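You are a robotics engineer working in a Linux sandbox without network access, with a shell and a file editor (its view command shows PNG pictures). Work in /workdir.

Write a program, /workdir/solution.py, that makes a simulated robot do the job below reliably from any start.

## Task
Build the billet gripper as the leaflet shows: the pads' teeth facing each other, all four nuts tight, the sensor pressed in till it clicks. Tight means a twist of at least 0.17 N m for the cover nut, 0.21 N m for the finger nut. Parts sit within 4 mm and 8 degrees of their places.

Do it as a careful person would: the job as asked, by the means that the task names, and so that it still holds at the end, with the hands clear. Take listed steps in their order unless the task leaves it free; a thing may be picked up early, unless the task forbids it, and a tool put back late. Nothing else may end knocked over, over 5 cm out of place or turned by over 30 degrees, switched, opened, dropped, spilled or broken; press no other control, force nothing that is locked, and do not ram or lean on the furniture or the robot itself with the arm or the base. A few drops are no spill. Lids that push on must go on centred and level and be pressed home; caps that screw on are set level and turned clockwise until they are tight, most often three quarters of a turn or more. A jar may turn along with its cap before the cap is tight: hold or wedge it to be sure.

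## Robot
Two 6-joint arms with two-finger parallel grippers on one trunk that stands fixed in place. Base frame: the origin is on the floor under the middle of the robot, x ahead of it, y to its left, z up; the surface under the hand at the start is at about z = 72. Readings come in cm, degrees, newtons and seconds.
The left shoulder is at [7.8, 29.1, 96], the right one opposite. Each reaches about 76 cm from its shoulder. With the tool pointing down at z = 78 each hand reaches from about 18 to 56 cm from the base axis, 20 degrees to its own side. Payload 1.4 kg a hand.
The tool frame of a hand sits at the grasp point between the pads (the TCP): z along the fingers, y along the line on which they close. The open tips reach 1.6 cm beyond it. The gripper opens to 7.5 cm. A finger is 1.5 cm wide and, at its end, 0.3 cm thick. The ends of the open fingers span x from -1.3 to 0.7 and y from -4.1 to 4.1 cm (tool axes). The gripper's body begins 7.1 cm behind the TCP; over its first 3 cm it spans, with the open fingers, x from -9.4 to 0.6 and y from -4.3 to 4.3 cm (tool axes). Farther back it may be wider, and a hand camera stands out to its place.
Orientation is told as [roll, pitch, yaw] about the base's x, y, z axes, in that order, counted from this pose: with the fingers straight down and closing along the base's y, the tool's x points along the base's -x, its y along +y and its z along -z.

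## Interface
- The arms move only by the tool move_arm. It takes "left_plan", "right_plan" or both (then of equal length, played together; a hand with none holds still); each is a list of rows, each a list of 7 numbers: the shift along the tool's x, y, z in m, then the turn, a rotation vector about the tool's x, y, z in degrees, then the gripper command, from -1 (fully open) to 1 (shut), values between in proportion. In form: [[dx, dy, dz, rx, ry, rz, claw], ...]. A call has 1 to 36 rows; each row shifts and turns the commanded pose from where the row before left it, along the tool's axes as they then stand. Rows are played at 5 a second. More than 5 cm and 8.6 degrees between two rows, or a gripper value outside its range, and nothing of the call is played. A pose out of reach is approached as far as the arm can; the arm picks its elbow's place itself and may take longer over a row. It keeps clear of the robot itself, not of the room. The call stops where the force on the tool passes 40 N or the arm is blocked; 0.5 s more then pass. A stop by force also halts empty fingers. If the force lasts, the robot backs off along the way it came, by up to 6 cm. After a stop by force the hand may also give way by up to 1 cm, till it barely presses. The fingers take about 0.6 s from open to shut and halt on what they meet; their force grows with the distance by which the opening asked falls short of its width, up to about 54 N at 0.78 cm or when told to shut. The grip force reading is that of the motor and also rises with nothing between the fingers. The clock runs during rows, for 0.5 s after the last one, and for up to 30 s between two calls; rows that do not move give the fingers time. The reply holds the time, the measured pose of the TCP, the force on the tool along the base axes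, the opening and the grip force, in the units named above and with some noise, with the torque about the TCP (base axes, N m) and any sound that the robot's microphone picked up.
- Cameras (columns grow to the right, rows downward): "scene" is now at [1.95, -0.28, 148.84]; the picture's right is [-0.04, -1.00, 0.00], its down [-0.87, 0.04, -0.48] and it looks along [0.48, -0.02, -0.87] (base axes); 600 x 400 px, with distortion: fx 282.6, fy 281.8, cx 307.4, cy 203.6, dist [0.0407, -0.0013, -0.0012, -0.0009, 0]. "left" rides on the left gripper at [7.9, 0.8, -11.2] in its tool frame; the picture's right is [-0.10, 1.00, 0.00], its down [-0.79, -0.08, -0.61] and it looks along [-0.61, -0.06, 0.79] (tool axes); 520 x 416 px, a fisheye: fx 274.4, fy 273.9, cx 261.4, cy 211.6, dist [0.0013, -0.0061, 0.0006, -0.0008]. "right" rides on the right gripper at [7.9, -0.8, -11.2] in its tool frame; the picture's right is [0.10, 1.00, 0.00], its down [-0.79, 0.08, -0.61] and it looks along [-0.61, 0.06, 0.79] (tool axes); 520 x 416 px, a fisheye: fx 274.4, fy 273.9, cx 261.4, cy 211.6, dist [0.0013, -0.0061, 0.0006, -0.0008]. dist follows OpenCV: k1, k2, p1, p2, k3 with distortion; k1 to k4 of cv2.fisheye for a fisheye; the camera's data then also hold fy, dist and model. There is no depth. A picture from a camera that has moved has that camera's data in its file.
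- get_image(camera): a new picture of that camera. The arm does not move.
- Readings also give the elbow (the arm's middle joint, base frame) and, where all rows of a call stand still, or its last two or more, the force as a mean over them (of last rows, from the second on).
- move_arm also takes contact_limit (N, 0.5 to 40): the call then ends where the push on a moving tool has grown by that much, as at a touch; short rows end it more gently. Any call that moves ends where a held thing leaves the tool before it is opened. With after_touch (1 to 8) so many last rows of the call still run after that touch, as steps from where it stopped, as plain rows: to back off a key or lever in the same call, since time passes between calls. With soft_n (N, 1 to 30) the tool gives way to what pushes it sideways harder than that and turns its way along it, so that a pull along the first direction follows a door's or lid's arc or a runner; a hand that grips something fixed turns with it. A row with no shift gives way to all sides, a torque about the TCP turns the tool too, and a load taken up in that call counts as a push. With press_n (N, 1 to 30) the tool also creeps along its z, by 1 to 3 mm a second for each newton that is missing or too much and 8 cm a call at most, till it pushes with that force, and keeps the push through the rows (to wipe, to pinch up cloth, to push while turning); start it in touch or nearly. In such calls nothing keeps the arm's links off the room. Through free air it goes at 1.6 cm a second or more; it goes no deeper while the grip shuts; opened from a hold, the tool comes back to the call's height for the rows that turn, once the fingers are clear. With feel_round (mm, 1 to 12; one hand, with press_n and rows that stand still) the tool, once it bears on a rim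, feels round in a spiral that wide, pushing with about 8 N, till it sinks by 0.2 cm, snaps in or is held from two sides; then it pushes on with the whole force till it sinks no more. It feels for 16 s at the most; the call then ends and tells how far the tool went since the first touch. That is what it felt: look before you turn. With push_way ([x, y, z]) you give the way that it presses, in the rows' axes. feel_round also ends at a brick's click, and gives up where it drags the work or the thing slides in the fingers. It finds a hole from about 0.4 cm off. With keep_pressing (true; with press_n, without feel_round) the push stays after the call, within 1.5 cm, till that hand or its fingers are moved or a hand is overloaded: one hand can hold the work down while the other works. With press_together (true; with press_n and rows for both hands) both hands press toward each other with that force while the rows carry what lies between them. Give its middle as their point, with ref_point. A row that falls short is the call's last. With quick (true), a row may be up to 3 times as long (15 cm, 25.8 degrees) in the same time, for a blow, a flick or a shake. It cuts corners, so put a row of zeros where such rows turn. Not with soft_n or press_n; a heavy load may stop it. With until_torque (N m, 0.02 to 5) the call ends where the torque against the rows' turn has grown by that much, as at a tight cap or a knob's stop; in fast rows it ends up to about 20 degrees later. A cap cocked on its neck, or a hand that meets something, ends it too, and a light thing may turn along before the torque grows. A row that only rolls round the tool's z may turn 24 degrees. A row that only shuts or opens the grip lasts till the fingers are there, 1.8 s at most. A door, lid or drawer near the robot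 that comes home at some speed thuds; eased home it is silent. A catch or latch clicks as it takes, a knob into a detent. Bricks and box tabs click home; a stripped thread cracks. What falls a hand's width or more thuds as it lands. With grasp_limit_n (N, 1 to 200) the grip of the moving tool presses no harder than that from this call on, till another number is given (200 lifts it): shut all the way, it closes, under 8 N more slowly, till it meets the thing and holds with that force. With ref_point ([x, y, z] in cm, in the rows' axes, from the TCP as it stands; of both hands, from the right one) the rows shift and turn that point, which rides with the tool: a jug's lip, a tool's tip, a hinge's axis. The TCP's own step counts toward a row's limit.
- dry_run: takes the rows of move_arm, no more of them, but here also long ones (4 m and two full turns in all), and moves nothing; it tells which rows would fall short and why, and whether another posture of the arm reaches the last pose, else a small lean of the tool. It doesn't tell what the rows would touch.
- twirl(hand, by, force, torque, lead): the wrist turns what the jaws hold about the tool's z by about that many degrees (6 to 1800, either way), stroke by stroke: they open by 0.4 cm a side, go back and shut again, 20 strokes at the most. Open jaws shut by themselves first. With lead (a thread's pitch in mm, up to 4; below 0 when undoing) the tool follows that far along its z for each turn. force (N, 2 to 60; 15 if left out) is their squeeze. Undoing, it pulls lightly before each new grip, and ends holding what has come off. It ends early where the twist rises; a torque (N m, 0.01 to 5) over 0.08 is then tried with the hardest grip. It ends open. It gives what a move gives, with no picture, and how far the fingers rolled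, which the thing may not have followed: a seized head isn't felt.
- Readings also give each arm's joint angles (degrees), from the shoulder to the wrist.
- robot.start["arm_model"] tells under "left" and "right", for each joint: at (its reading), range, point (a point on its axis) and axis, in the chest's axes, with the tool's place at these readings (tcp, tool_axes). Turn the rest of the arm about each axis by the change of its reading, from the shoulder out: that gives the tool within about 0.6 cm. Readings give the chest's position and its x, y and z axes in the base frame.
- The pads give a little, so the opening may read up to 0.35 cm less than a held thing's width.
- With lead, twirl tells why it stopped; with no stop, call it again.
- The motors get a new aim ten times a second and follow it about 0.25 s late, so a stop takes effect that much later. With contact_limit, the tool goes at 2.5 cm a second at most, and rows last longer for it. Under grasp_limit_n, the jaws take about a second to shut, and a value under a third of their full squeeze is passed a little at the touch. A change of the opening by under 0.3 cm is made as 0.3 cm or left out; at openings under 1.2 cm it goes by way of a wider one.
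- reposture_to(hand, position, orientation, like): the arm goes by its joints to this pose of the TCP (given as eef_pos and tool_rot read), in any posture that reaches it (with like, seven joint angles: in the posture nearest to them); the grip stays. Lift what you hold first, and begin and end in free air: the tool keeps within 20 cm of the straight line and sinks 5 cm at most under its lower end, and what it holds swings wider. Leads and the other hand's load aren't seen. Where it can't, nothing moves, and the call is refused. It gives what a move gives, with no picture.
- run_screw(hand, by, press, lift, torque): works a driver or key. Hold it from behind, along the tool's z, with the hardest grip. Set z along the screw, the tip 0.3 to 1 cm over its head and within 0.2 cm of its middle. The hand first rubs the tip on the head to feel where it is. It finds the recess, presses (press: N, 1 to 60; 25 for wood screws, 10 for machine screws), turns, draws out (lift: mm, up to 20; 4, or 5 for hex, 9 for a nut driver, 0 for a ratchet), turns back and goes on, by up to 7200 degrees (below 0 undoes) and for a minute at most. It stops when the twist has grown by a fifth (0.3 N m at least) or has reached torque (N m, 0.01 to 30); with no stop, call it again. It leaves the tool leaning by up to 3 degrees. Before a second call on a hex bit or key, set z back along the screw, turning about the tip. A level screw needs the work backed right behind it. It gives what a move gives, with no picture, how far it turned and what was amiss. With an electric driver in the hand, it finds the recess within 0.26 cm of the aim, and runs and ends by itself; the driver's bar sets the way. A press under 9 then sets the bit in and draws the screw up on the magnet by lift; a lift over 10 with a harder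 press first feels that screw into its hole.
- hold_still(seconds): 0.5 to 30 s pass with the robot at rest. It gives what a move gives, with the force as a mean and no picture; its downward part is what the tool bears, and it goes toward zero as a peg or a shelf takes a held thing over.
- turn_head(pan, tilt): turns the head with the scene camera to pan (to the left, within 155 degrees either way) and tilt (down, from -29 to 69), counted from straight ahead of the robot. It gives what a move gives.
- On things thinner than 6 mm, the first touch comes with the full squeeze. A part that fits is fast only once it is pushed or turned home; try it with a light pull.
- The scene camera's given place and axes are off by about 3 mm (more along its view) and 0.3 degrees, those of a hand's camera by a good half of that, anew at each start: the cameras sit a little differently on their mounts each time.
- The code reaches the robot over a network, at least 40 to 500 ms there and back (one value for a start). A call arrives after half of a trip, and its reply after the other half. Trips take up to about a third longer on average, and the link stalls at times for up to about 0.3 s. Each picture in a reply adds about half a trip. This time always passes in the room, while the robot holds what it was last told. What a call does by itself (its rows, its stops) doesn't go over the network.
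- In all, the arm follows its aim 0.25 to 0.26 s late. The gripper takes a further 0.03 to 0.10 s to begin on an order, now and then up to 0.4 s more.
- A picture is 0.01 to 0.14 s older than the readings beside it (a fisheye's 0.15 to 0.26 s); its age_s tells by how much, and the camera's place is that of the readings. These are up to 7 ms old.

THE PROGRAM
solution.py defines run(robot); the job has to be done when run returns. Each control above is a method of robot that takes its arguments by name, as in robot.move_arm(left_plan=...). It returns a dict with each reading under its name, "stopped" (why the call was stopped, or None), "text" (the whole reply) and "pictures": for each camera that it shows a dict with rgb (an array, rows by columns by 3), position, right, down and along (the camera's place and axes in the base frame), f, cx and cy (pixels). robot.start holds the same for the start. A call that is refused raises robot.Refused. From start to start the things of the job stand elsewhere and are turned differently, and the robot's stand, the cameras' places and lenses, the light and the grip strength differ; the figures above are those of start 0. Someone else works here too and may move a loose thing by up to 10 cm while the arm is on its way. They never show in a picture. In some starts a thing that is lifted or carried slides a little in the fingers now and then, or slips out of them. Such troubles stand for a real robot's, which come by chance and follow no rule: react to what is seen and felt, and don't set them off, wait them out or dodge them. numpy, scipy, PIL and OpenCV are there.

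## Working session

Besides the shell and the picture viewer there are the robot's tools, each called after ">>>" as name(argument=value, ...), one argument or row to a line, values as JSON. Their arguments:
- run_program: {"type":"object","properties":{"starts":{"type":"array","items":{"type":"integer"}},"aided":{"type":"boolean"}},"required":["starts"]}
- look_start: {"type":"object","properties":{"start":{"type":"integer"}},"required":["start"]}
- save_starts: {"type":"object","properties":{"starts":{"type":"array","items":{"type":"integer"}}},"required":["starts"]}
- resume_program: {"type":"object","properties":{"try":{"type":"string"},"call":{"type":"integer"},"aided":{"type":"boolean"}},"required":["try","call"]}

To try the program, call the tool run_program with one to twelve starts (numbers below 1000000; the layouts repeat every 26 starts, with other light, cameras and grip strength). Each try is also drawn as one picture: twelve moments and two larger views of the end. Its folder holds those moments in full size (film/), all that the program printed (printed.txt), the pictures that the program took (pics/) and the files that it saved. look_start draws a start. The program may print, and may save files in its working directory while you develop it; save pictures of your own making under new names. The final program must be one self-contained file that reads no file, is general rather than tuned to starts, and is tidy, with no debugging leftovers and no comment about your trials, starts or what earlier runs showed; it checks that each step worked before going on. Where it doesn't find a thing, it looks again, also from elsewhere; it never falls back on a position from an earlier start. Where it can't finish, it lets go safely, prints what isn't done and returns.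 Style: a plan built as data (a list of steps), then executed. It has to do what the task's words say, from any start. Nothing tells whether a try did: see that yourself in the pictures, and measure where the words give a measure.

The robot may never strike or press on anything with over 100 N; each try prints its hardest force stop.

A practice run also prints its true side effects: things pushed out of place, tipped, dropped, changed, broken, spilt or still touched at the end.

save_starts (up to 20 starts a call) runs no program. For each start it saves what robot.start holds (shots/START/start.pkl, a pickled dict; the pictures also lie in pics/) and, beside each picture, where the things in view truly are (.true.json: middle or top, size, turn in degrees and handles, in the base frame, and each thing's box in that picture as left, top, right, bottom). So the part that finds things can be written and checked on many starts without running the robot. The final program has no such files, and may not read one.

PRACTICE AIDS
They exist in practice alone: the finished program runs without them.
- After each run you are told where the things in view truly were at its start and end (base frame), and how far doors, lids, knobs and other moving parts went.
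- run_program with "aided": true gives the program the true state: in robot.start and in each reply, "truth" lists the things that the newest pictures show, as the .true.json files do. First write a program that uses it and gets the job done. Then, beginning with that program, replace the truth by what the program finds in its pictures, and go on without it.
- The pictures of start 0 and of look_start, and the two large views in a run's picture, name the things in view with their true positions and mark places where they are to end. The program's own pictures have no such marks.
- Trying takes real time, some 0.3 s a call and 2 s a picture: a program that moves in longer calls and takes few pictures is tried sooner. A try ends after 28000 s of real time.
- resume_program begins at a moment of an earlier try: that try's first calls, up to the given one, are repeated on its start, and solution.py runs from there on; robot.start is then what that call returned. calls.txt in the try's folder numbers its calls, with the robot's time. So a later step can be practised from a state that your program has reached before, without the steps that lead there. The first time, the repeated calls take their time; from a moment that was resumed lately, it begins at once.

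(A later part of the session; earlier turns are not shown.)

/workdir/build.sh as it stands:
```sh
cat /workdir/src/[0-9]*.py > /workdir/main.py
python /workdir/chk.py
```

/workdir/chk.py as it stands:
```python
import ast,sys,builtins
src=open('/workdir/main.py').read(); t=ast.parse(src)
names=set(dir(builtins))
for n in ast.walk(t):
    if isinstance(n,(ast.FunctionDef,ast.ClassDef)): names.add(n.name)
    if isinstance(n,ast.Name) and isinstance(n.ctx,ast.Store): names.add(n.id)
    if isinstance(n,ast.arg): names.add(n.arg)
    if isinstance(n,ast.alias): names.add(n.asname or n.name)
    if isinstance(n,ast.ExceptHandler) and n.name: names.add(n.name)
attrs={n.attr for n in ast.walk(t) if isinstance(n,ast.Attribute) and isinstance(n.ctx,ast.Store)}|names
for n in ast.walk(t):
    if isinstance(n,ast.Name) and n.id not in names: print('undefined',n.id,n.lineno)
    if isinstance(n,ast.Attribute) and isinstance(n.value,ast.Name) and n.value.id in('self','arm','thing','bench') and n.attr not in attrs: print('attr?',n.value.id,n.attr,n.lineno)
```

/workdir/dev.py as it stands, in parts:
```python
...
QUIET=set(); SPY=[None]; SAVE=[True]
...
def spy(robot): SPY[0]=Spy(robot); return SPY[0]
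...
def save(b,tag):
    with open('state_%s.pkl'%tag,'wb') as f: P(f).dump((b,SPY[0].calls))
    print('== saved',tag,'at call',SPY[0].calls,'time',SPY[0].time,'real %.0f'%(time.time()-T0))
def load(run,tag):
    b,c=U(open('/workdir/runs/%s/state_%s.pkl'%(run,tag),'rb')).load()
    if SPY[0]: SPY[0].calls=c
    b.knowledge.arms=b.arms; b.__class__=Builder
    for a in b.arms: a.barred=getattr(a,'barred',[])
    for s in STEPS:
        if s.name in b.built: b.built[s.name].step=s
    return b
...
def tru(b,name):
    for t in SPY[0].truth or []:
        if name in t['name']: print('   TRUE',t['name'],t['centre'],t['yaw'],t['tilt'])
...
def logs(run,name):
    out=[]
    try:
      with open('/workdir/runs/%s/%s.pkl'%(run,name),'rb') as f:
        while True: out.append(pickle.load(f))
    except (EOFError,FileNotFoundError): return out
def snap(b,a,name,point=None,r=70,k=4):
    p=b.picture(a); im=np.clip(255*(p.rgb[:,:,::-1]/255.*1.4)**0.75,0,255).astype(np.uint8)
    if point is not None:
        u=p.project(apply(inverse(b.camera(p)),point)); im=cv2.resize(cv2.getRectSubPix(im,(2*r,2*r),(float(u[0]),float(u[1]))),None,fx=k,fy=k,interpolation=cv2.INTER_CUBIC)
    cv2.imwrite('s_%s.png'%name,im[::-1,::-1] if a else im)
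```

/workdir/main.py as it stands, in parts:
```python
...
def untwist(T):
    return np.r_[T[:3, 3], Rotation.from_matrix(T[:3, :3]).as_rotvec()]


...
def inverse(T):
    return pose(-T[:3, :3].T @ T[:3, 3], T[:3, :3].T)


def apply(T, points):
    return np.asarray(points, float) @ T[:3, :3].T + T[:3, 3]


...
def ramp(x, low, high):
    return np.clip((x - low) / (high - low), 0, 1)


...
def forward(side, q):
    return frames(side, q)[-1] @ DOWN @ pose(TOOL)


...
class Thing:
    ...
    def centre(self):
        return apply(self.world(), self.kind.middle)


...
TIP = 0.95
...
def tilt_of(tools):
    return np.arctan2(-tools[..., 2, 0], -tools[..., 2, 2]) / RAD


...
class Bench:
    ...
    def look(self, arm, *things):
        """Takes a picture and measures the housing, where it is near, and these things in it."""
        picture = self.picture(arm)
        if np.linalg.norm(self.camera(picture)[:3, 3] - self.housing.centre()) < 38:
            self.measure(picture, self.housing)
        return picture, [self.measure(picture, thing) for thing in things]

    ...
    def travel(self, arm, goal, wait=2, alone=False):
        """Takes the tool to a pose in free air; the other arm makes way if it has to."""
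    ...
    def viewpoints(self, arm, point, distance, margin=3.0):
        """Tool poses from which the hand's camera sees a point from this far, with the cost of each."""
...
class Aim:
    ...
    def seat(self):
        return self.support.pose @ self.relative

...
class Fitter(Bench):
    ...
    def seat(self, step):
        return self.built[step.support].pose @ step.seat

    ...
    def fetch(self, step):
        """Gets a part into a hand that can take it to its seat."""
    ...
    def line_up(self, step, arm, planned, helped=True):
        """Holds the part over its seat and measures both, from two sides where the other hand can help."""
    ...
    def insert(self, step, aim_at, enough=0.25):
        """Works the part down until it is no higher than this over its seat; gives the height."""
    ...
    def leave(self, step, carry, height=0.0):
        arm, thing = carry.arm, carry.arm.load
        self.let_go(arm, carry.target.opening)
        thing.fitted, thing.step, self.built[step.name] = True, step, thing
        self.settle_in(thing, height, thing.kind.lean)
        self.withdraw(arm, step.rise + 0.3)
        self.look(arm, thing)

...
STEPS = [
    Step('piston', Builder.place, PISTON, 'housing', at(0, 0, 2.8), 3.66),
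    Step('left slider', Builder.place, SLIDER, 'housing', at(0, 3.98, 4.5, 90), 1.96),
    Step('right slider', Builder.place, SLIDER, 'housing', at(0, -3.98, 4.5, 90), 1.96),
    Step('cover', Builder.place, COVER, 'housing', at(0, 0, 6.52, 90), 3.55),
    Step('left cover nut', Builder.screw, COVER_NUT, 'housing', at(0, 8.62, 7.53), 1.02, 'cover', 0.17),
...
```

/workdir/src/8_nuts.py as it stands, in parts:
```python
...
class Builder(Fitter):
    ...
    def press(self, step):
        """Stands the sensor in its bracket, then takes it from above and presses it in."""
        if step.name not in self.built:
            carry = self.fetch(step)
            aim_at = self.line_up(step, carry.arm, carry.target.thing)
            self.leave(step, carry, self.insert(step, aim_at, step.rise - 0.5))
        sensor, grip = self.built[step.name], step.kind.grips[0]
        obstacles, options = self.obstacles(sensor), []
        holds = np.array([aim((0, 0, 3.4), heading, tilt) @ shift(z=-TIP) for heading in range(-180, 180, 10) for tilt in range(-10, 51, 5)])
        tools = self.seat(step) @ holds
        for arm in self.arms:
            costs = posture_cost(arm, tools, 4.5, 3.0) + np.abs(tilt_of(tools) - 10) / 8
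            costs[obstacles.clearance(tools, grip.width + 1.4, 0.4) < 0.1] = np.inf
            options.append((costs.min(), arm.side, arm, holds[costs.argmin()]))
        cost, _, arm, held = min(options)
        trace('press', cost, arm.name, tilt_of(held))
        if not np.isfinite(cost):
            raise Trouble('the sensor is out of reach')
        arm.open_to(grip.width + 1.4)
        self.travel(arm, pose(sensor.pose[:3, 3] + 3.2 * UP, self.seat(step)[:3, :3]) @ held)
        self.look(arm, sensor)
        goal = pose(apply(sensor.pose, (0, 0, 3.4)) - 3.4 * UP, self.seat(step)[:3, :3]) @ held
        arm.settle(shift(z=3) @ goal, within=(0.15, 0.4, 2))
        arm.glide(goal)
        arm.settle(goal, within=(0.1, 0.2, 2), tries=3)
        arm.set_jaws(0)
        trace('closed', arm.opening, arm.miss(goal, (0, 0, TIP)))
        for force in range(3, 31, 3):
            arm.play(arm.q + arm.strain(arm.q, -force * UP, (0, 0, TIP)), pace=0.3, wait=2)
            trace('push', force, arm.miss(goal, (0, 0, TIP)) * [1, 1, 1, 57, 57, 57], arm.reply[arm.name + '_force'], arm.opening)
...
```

View /workdir/runs/031_start0/film.png

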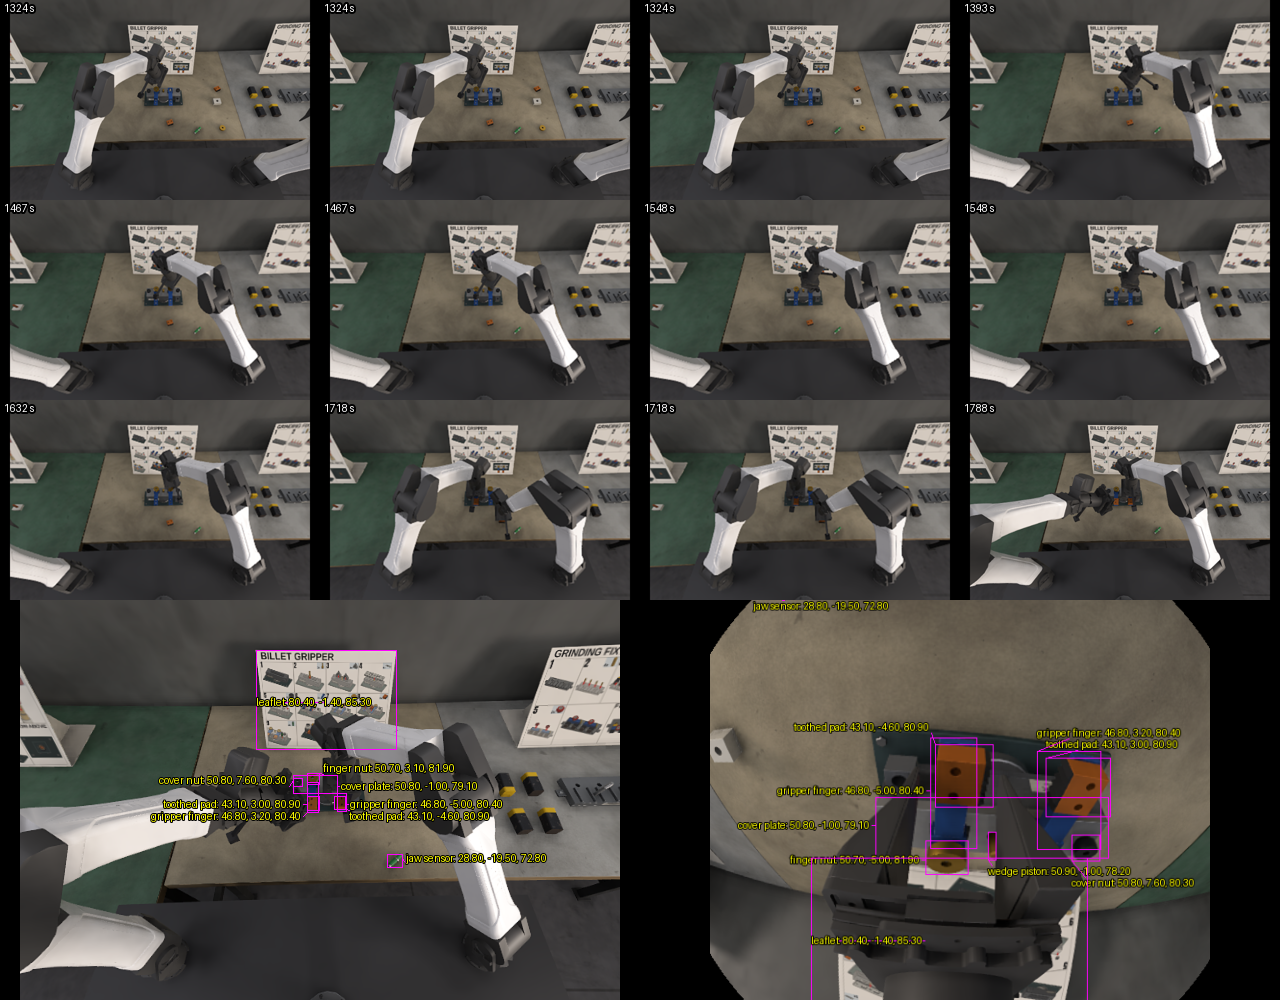

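```bash
cd /workdir && python - <<'EOF'
from dev import *
for p in logs('031_start0','play'):
    if 898<=p['c']<=933 and p['arm']=='right':
        T=forward(-1,p['q1']); C=forward(-1,p['c1'])
        print(p['c'],p['n'],list(p['k'].values()),'tip',apply(T,(0,0,TIP)),'cmd',apply(C,(0,0,TIP)),'lag',p['c1']-p['q1'],'tilt %.1f'%tilt_of(T),p['opening'],p['force'])
EOF
```

```text
898 0 [2, 35] tip [50.63 -4.98 82.84] cmd [50.53 -5.24 82.36] lag [-0.3   0.76 -0.36  0.54 -0.26 -0.34] tilt 25.3 3.09 [1.2, 0.4, 0.1]
899 22 [] tip [51.1  -5.28 82.79] cmd [50.72 -5.16 82.32] lag [ 0.36  1.01 -0.91  1.17  0.1   0.48] tilt 25.0 3.09 [-0.2, -1.9, 0.1]
901 0 [2, 200] tip [51.15 -5.34 82.81] cmd [51.15 -5.31 82.8 ] lag [ 0.03 -0.    0.02 -0.05 -0.01 -0.07] tilt 24.9 4.3 [1.2, -0.2, -0.6]
902 22 [] tip [50.45 -5.07 82.67] cmd [50.53 -5.24 82.31] lag [-0.38  1.01 -1.07  0.73 -0.5  -0.31] tilt 25.0 4.3 [-9.5, -3.4, -0.9]
903 1 [0.4] tip [50.67 -5.25 83.15] cmd [51.18 -5.48 84.06] lag [-0.31 -0.82 -0.51  0.19  0.47 -0.21] tilt 24.5 4.3 [8.5, 3.8, -0.1]
904 0 [2, 35] tip [50.77 -5.32 83.11] cmd [51.18 -5.48 84.06] lag [-0.28 -0.7  -0.79  0.59  0.19 -0.28] tilt 24.3 3.04 [1.7, 1.0, 0.4]
905 22 [] tip [50.78 -5.12 82.99] cmd [50.72 -5.16 82.27] lag [ 0.1   1.35 -0.95  0.7   0.38  1.18] tilt 24.7 3.04 [-2.4, -1.1, 0.9]
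907 0 [2, 200] tip [50.81 -5.13 83.03] cmd [50.81 -5.12 83.03] lag [ 0.01  0.02 -0.04  0.02  0.    0.01] tilt 24.6 4.33 [1.1, 1.2, 0.1]
908 22 [] tip [50.46 -5.11 82.55] cmd [50.53 -5.24 82.26] lag [-0.29  1.49 -2.17  1.64 -0.38 -0.25] tilt 25.2 4.33 [-8.6, -2.4, -0.3]
909 1 [0.4] tip [50.67 -5.28 83.03] cmd [51.25 -5.36 84.5 ] lag [-0.22 -1.13 -1.16  0.73  0.38 -0.18] tilt 24.7 4.33 [1.5, 1.6, -1.8]
910 0 [2, 35] tip [50.8  -5.22 83.59] cmd [51.25 -5.36 84.5 ] lag [-0.22 -0.29 -1.5   1.01  0.36 -0.22] tilt 24.9 3.09 [-2.4, -0.2, -0.9]
911 22 [] tip [50.88 -5.18 83.46] cmd [50.72 -5.16 82.22] lag [ 0.04  1.93 -0.94  0.55 -0.12  1.39] tilt 25.3 3.09 [-0.5, -0.8, 2.2]
913 0 [2, 200] tip [50.89 -5.2  83.5 ] cmd [50.87 -5.17 83.47] lag [ 0.04  0.01  0.04 -0.04  0.01  0.04] tilt 25.3 4.3 [1.8, 0.1, -0.2]
914 22 [] tip [50.44 -5.12 82.52] cmd [50.53 -5.24 82.21] lag [-0.26  1.19 -1.56  1.13 -0.31 -0.59] tilt 25.2 4.3 [-7.5, -2.3, -0.7]
915 1 [0.4] tip [50.74 -5.17 83.14] cmd [51.18 -5.36 84.18] lag [-0.26 -1.17 -0.12  0.1   0.37 -0.41] tilt 24.8 4.3 [7.5, 3.1, -1.1]
916 1 [0.4] tip [50.72 -5.25 83.01] cmd [50.72 -5.57 82.25] lag [-0.22  1.07 -0.38  0.25  0.3  -0.41] tilt 24.7 4.3 [-4.2, -1.3, 0.2]
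917 0 [2, 35] tip [50.75 -5.22 82.71] cmd [50.72 -5.57 82.25] lag [-0.25  0.16  0.68 -0.33  0.22 -0.37] tilt 24.5 3.09 [1.9, 0.7, 1.4]
918 22 [] tip [50.89 -5.14 82.65] cmd [50.72 -5.16 82.17] lag [ 0.21  1.4  -1.6   1.52  0.44  0.82] tilt 24.7 3.09 [-4.4, -2.5, 0.3]
920 0 [2, 200] tip [50.92 -5.17 82.68] cmd [50.92 -5.17 82.69] lag [ 0.   -0.   -0.02  0.02  0.    0.  ] tilt 24.6 4.28 [0.0, 0.2, -0.1]
921 22 [] tip [50.5  -5.06 82.55] cmd [50.53 -5.24 82.17] lag [-0.32  1.45 -1.87  1.54 -0.42 -0.62] tilt 25.2 4.28 [-2.0, 0.1, 0.0]
922 1 [0.4] tip [50.75 -5.33 83.04] cmd [51.24 -5.4  84.26] lag [-0.28 -0.91 -0.96  0.66 -0.   -0.5 ] tilt 24.3 4.28 [-1.9, 0.2, -0.5]
923 1 [0.4] tip [50.69 -5.37 82.94] cmd [50.84 -5.58 82.56] lag [-0.31  1.09 -1.22  0.77 -0.07 -0.47] tilt 24.2 4.28 [-3.5, -0.6, 0.5]
924 0 [2, 35] tip [50.76 -5.31 82.94] cmd [50.84 -5.58 82.56] lag [-0.3   0.97 -1.02  0.82 -0.   -0.51] tilt 24.3 3.04 [-4.2, -2.4, 0.2]
925 22 [] tip [50.81 -5.13 82.86] cmd [50.72 -5.16 82.13] lag [-0.02  1.85 -1.91  1.52 -0.05  1.03] tilt 25.2 3.04 [-2.0, -2.6, 0.9]
927 0 [2, 200] tip [50.86 -5.19 82.93] cmd [50.85 -5.17 82.95] lag [ 0.03  0.01 -0.06  0.06  0.    0.03] tilt 25.2 4.33 [1.1, 1.2, 0.3]
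928 22 [] tip [50.44 -5.03 82.45] cmd [50.53 -5.24 82.12] lag [-0.37  1.29 -1.69  1.33 -0.36 -0.58] tilt 25.2 4.33 [-7.7, -3.1, 0.0]
929 1 [0.4] tip [50.76 -5.26 83.02] cmd [51.24 -5.44 84.14] lag [-0.3  -1.17 -0.27  0.18  0.27 -0.55] tilt 24.4 4.33 [4.8, 2.5, -1.7]
930 1 [0.4] tip [50.77 -5.3  82.93] cmd [50.78 -5.66 82.2 ] lag [-0.26  1.08 -0.46  0.36  0.28 -0.5 ] tilt 24.4 4.33 [0.2, 0.3, 0.4]
931 0 [2, 35] tip [50.77 -5.31 82.88] cmd [50.78 -5.66 82.2 ] lag [-0.28  1.04 -0.49  0.41  0.18 -0.52] tilt 24.3 3.11 [-3.7, -0.3, 1.0]
932 22 [] tip [50.8  -5.1  82.82] cmd [50.72 -5.16 82.08] lag [-0.    0.95 -0.15  0.07  0.09  1.08] tilt 24.9 3.11 [-8.1, -6.6, -0.1]
```

```bash
cd /workdir && cat > solution.py <<'EOF'
import sys; sys.path.insert(0,'/workdir')
from dev import *
def run(robot):
    robot=spy(robot); b=load('031_start0','12'); QUIET.update(['housing','slider'])
    s=STEPS[12]
    carry=b.fetch(s); save(b,'fetched')
    aim_at=b.line_up(s,carry.arm,carry.target.thing); tru(b,'sensor'); print(carry.arm.load.centre())
    b.leave(s,carry,b.insert(s,aim_at,s.rise-.5)); tru(b,'sensor'); print(b.built['sensor'].centre()); save(b,'stood')
    s.action(b,s); b.look(b.arms[1],b.built['sensor']); tru(b,'sensor'); save(b,'13')
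EOF
```

```text
(no output)
```

>>> resume_program(
  try="031_start0",
  call=1093,
  aided=true,
)

```text
start 0: the program crashed; ended at 1863 s after 52 calls; force stops 0; side effects: none; picture: runs/032_start0/film.png
truly, at the start (base frame, cm): wedge piston middle [43.3, 30.2, 75.4], turned 148.0 degrees; cover plate middle [57.0, 30.2, 72.5], turned -58.0 degrees; jaw slider middle [47.1, -27.3, 74.8], turned -29.0 degrees; gripper finger middle [39.0, 17.6, 72.8], turned 94.0 degrees; toothed pad middle [33.6, -4.4, 72.8], turned -162.0 degrees; jaw slider middle [72.5, -29.4, 74.8], turned -133.0 degrees; gripper finger middle [40.1, 24.7, 72.8], turned -99.0 degrees; toothed pad middle [56.7, -36.6, 72.8], turned -154.0 degrees; cover nut middle [62.9, -18.6, 72.7], turned 8.0 degrees; finger nut middle [29.8, -33.5, 72.7], turned 145.0 degrees; cover nut middle [34.5, 11.5, 72.7], turned -35.0 degrees; finger nut middle [35.8, -32.0, 72.7], turned 116.0 degrees; jaw sensor middle [28.8, -19.5, 72.8], turned -141.0 degrees; short billet middle [39.8, -57.5, 73.6], turned -87.0 degrees; short billet middle [39.8, -66.0, 73.6], turned -94.0 degrees; short billet middle [52.8, -57.5, 73.6], turned 88.0 degrees
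truly, at the end (base frame, cm): wedge piston middle [50.9, -1.0, 78.2], turned 118.0 degrees; cover plate middle [50.8, -1.0, 79.1], turned -90.0 degrees; jaw slider middle [50.8, 3.1, 79.4], turned -91.0 degrees; gripper finger middle [46.8, -5.0, 80.4], turned -90.0 degrees; toothed pad middle [43.1, 3.0, 80.9], turned -93.0 degrees; jaw slider middle [50.8, -5.1, 79.4], turned -91.0 degrees; gripper finger middle [46.8, 3.2, 80.4], turned -92.0 degrees; toothed pad middle [43.1, -4.6, 80.9], turned 90.0 degrees; cover nut middle [50.8, -9.6, 80.3], turned 15.0 degrees; finger nut middle [50.7, -5.0, 81.9], turned -120.0 degrees; cover nut middle [50.8, 7.6, 80.3], turned -13.0 degrees; finger nut middle [50.7, 3.1, 81.9], turned 136.0 degrees; jaw sensor middle [46.7, -9.2, 78.9], turned 104.0 degrees; leaflet middle [80.4, -1.4, 85.3], turned -92.0 degrees
#1093 carry sensor right 12.62 relay Grip(point=(0, 0, 3.3), across=0, width=1.42, cost=0, skew=0, short=0) 11.0 11.0
  #1095 r sees sensor q0.67 n88 blur 10.6 surprise 0.9
  #1097 r sees sensor q0.65 n112 blur 1.2 surprise 4.2
  #1099 r sees sensor q0.68 n115 blur 1.0 surprise 1.3
#1103 pick miss [ 0.28  0.12  0.1   0.01 -0.56  0.12]
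#1104 closed 1.26 1.42
  #1106 r sees sensor(held) q0.70 n97 blur 1.4 surprise 1.0
  #1108 r sees sensor(held) q0.73 n98 blur 1.1 surprise 1.2
#1113 carry sensor right 8.84 final Grip(point=(0, 0, 3.3), across=0, width=1.42, cost=0, skew=0, short=0) -24.0 69.93
  #1115 r sees housing q0.68 n147 blur 0.9 surprise 4.1
  #1115 r sees sensor q0.67 n93 blur 11.3 surprise 0.4
  #1117 r sees sensor q0.66 n109 blur 1.2 surprise 1.2
  #1119 r sees sensor q0.64 n111 blur 1.0 surprise 1.5
#1123 pick miss [ 0.01 -0.   -0.01 -0.33 -0.02 -0.  ]
#1124 closed 1.28 1.42
  #1126 r sees sensor(held) q0.68 n94 blur 1.5 surprise 1.4
== saved fetched at call 1126 time 1839.3 real 180
  #1128 r sees sensor(held) q0.65 n92 blur 1.2 surprise 1.6
#1128 hover [-0.22 -0.15  2.75 -0.63  1.05 -0.11]
  #1130 l sees sensor(held) q0.61 n28 blur 0.8 surprise 1.5
#1130 witness [-0.23 -0.16  2.75 -0.53  0.86  0.03]
#1131 lower [-0.13 -0.14  2.15 -0.31  0.37 -0.08]
  #1132 r sees housing q0.69 n336 blur 0.8 surprise 4.1
  #1132 r sees sensor(held) q0.69 n92 blur 1.2 surprise 2.2
#1132 own [-0.14 -0.14  2.11 -0.27  0.27 -0.01]
  #1133 l sees sensor(held) q0.58 n14 blur 0.7 surprise 0.8
#1133 witness [-0.15 -0.14  2.11 -0.25  0.24 -0.01]
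   TRUE jaw sensor [46.6, -9.3, 80.9] 105.0 0
[46.87 -9.55 80.67]
#1140 tap [0. 0.] [-0.08  0.03  0.09] [ 0.07 -0.08 -0.09] [-0.07 -0.17  1.37  0.23 -0.36 -0.09]
#1141 down [ 0.03 -0.01  0.15  0.2  -0.57 -0.18]
  #1145 r sees sensor q0.72 n99 blur 4.7 surprise 1.1
   TRUE jaw sensor [46.7, -9.2, 78.9] 104.0 0
[47.   -9.4  78.78]
== saved stood at call 1145 time 1862.9 real 192
#1145 press inf right -10.0
Traceback (most recent call last):
  File "solution.py", line 9, in run
    s.action(b,s); b.look(b.arms[1],b.built['sensor']); tru(b,'sensor'); save(b,'13')
    ~~~~~~~~^^^^^
  File "/workdir/main.py", line 1947, in press
    raise Trouble('the sensor is out of reach')
main.Trouble: the sensor is out of reach
```

```bash
cd /workdir && sed -i 's/(0, 0, 3\.4)/(0, 0, 4.2)/g; s/- 3\.4 \* UP/- 4.2 * UP/' src/8_nuts.py && sed -i 's/obstacles.clearance(tools, grip.width + 1.4, 0.4) < 0.1/obstacles.clearance(tools, grip.width + 1.4) < 0.05/' src/8_nuts.py && sh build.sh && cat > solution.py <<'EOF'
import sys; sys.path.insert(0,'/workdir')
from dev import *
def run(robot):
    robot=spy(robot); b=load('032_start0','stood'); QUIET.update(['housing','slider'])
    s=STEPS[12]
    s.action(b,s); b.look(b.arms[1],b.built['sensor']); tru(b,'sensor'); print(untwist(inverse(b.seat(s))@b.built['sensor'].pose)); save(b,'13')
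EOF
```

```text
(no output)
```

>>> resume_program(
  try="032_start0",
  call=1145,
  aided=true,
)

```text
start 0: the program ran to its end; ended at 1890 s after 24 calls; force stops 0; side effects: none; picture: runs/033_start0/film.png
truly, at the start (base frame, cm): wedge piston middle [43.3, 30.2, 75.4], turned 148.0 degrees; cover plate middle [57.0, 30.2, 72.5], turned -58.0 degrees; jaw slider middle [47.1, -27.3, 74.8], turned -29.0 degrees; gripper finger middle [39.0, 17.6, 72.8], turned 94.0 degrees; toothed pad middle [33.6, -4.4, 72.8], turned -162.0 degrees; jaw slider middle [72.5, -29.4, 74.8], turned -133.0 degrees; gripper finger middle [40.1, 24.7, 72.8], turned -99.0 degrees; toothed pad middle [56.7, -36.6, 72.8], turned -154.0 degrees; cover nut middle [62.9, -18.6, 72.7], turned 8.0 degrees; finger nut middle [29.8, -33.5, 72.7], turned 145.0 degrees; cover nut middle [34.5, 11.5, 72.7], turned -35.0 degrees; finger nut middle [35.8, -32.0, 72.7], turned 116.0 degrees; jaw sensor middle [28.8, -19.5, 72.8], turned -141.0 degrees; short billet middle [39.8, -57.5, 73.6], turned -87.0 degrees; short billet middle [39.8, -66.0, 73.6], turned -94.0 degrees; short billet middle [52.8, -57.5, 73.6], turned 88.0 degrees
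truly, at the end (base frame, cm): wedge piston middle [50.9, -1.0, 78.2], turned 118.0 degrees; cover plate middle [50.8, -1.0, 79.1], turned -90.0 degrees; jaw slider middle [50.8, 3.1, 79.4], turned -91.0 degrees; gripper finger middle [46.8, -5.0, 80.4], turned -90.0 degrees; toothed pad middle [43.1, 3.0, 80.9], turned -93.0 degrees; jaw slider middle [50.8, -5.1, 79.4], turned -91.0 degrees; gripper finger middle [46.8, 3.2, 80.4], turned -92.0 degrees; toothed pad middle [43.1, -4.6, 80.9], turned 90.0 degrees; cover nut middle [50.8, -9.6, 80.3], turned 15.0 degrees; finger nut middle [50.7, -5.0, 81.9], turned -120.0 degrees; cover nut middle [50.8, 7.6, 80.3], turned -13.0 degrees; finger nut middle [50.7, 3.1, 81.9], turned 136.0 degrees; jaw sensor middle [46.7, -9.2, 78.8], turned 105.0 degrees; leaflet middle [80.4, -1.4, 85.3], turned -92.0 degrees
#1145 press 0.04 right 10.0
  #1147 r sees sensor q0.62 n84 blur 1.4 surprise 1.0
#1154 closed 1.24 [ 0.03  0.   -0.12 -0.   -0.   -0.  ]
#1155 push 3 [ 0.1  -0.05 -0.05 -0.32 -0.23 -0.28] [2.2, 1.2, 3.5] 1.24
#1156 push 6 [ 0.13 -0.08 -0.04 -0.32 -0.26 -0.25] [-1.5, -0.4, 6.0] 1.24
#1157 push 9 [ 0.15 -0.08 -0.06 -0.24 -0.15 -0.36] [3.6, 1.2, 10.4] 1.24
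#1158 push 12 [ 0.14 -0.06 -0.05 -0.41 -0.17 -0.33] [-0.7, 0.0, 11.6] 1.24
#1159 push 15 [ 0.19 -0.17 -0.05 -0.27 -0.15 -0.47] [-0.1, -0.4, 15.0] 1.24
   #1160 move_arm: ['heard: snap']
#1160 push 18 [ 0.13 -0.08  0.06 -0.27 -0.2  -0.4 ] [-2.4, -2.1, 16.9] 1.24
#1161 push 21 [ 0.13 -0.09  0.05 -0.31 -0.14 -0.29] [0.0, -0.6, 20.7] 1.24
#1162 push 24 [ 0.18 -0.17  0.07 -0.24 -0.04 -0.45] [-0.9, -2.2, 24.4] 1.24
#1163 push 27 [ 0.32 -0.    0.21 -0.08 -0.35 -0.38] [1.8, 0.3, 26.3] 1.24
#1164 push 30 [ 0.41  0.03  0.49  0.19 -0.61 -0.38] [1.5, 0.1, 29.2] 1.24
  #1169 r sees sensor q0.61 n81 blur 0.8 surprise 3.1
   TRUE jaw sensor [46.7, -9.2, 78.8] 105.0 0
[-0.03  0.02  0.22  0.02 -0.02  0.  ]
== saved 13 at call 1169 time 1890.1 real 27
```

```bash
cd /workdir && cat > solution.py <<'EOF'
import sys; sys.path.insert(0,'/workdir')
from dev import *
def run(robot):
    robot=spy(robot); b=load('033_start0','13'); QUIET.update(['housing','slider'])
    s=STEPS[12]; a=b.arms[1]; t=b.built['sensor']; P=apply(t.pose,(0,0,1.7))
    tools,costs=b.viewpoints(a,P,15,1.5)
    rays=(tools@a.mount)[:,:3,3]-P; el=rays[:,2]/np.linalg.norm(rays,axis=1)
    k=np.argmin(np.abs(el-.15)*10+costs*.2+ramp(rays[:,1],-5,5)*3); print(rays[k]); b.travel(a,tools[k]); b.look(a,t); snap(b,a,'sens',P,70,5)
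    for x in robot.truth:
        if 'sensor' in x['name']: print(x)
    print(untwist(inverse(b.seat(s))@t.pose))
EOF
```

```text
(no output)
```

>>> resume_program(
  try="033_start0",
  call=1169,
  aided=true,
)

```text
start 0: the program crashed; ended at 1890 s after 0 calls; force stops 0; side effects: none; picture: runs/034_start0/film.png
truly, at the start (base frame, cm): wedge piston middle [43.3, 30.2, 75.4], turned 148.0 degrees; cover plate middle [57.0, 30.2, 72.5], turned -58.0 degrees; jaw slider middle [47.1, -27.3, 74.8], turned -29.0 degrees; gripper finger middle [39.0, 17.6, 72.8], turned 94.0 degrees; toothed pad middle [33.6, -4.4, 72.8], turned -162.0 degrees; jaw slider middle [72.5, -29.4, 74.8], turned -133.0 degrees; gripper finger middle [40.1, 24.7, 72.8], turned -99.0 degrees; toothed pad middle [56.7, -36.6, 72.8], turned -154.0 degrees; cover nut middle [62.9, -18.6, 72.7], turned 8.0 degrees; finger nut middle [29.8, -33.5, 72.7], turned 145.0 degrees; cover nut middle [34.5, 11.5, 72.7], turned -35.0 degrees; finger nut middle [35.8, -32.0, 72.7], turned 116.0 degrees; jaw sensor middle [28.8, -19.5, 72.8], turned -141.0 degrees; short billet middle [39.8, -57.5, 73.6], turned -87.0 degrees; short billet middle [39.8, -66.0, 73.6], turned -94.0 degrees; short billet middle [52.8, -57.5, 73.6], turned 88.0 degrees
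truly, at the end (base frame, cm): wedge piston middle [50.9, -1.0, 78.2], turned 118.0 degrees; cover plate middle [50.8, -1.0, 79.1], turned -90.0 degrees; jaw slider middle [50.8, 3.1, 79.4], turned -91.0 degrees; gripper finger middle [46.8, -5.0, 80.4], turned -90.0 degrees; toothed pad middle [43.1, 3.0, 80.9], turned -93.0 degrees; jaw slider middle [50.8, -5.1, 79.4], turned -91.0 degrees; gripper finger middle [46.8, 3.2, 80.4], turned -92.0 degrees; toothed pad middle [43.1, -4.6, 80.9], turned 90.0 degrees; cover nut middle [50.8, -9.6, 80.3], turned 15.0 degrees; finger nut middle [50.7, -5.0, 81.9], turned -120.0 degrees; cover nut middle [50.8, 7.6, 80.3], turned -13.0 degrees; finger nut middle [50.7, 3.1, 81.9], turned 136.0 degrees; jaw sensor middle [46.7, -9.2, 78.8], turned 105.0 degrees; leaflet middle [80.4, -1.4, 85.3], turned -92.0 degrees
Traceback (most recent call last):
  File "solution.py", line 8, in run
    k=np.argmin(np.abs(el-.15)*10+costs*.2+ramp(rays[:,1],-5,5)*3); print(rays[k]); b.travel(a,tools[k]); b.look(a,t); snap(b,a,'sens',P,70,5)
ValueError: attempt to get argmin of an empty sequence
```

```bash
cd /workdir && sed -i 's/b.viewpoints(a,P,15,1.5)/map(np.concatenate,zip(*[b.viewpoints(a,P,d,1.5) for d in (18,20,22)]))/' solution.py
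```

```text
(no output)
```

>>> resume_program(
  try="033_start0",
  call=1169,
  aided=true,
)

```text
start 0: the program ran to its end; ended at 1893 s after 3 calls; force stops 0; side effects: none; picture: runs/035_start0/film.png
truly, at the start (base frame, cm): wedge piston middle [43.3, 30.2, 75.4], turned 148.0 degrees; cover plate middle [57.0, 30.2, 72.5], turned -58.0 degrees; jaw slider middle [47.1, -27.3, 74.8], turned -29.0 degrees; gripper finger middle [39.0, 17.6, 72.8], turned 94.0 degrees; toothed pad middle [33.6, -4.4, 72.8], turned -162.0 degrees; jaw slider middle [72.5, -29.4, 74.8], turned -133.0 degrees; gripper finger middle [40.1, 24.7, 72.8], turned -99.0 degrees; toothed pad middle [56.7, -36.6, 72.8], turned -154.0 degrees; cover nut middle [62.9, -18.6, 72.7], turned 8.0 degrees; finger nut middle [29.8, -33.5, 72.7], turned 145.0 degrees; cover nut middle [34.5, 11.5, 72.7], turned -35.0 degrees; finger nut middle [35.8, -32.0, 72.7], turned 116.0 degrees; jaw sensor middle [28.8, -19.5, 72.8], turned -141.0 degrees; short billet middle [39.8, -57.5, 73.6], turned -87.0 degrees; short billet middle [39.8, -66.0, 73.6], turned -94.0 degrees; short billet middle [52.8, -57.5, 73.6], turned 88.0 degrees
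truly, at the end (base frame, cm): wedge piston middle [50.9, -1.0, 78.2], turned 118.0 degrees; cover plate middle [50.8, -1.0, 79.1], turned -90.0 degrees; jaw slider middle [50.8, 3.1, 79.4], turned -91.0 degrees; gripper finger middle [46.8, -5.0, 80.4], turned -90.0 degrees; toothed pad middle [43.1, 3.0, 80.9], turned -93.0 degrees; jaw slider middle [50.8, -5.1, 79.4], turned -91.0 degrees; gripper finger middle [46.8, 3.2, 80.4], turned -92.0 degrees; toothed pad middle [43.1, -4.6, 80.9], turned 90.0 degrees; cover nut middle [50.8, -9.6, 80.3], turned 15.0 degrees; finger nut middle [50.7, -5.0, 81.9], turned -120.0 degrees; cover nut middle [50.8, 7.6, 80.3], turned -13.0 degrees; finger nut middle [50.7, 3.1, 81.9], turned 136.0 degrees; jaw sensor middle [46.7, -9.2, 78.8], turned 105.0 degrees; leaflet middle [80.4, -1.4, 85.3], turned -92.0 degrees
[-17.66 -11.22   6.96]
  #1171 r sees sensor q0.61 n62 blur 0.8 surprise 2.3
{'name': 'jaw sensor', 'centre': [46.7, -9.2, 78.8], 'size': [1.7, 1.7, 5.1], 'yaw': 105.0, 'tilt': 0, 'foot_top_z': [76.2, 81.3]}
[-0.03  0.01  0.21  0.02 -0.01  0.  ]
```

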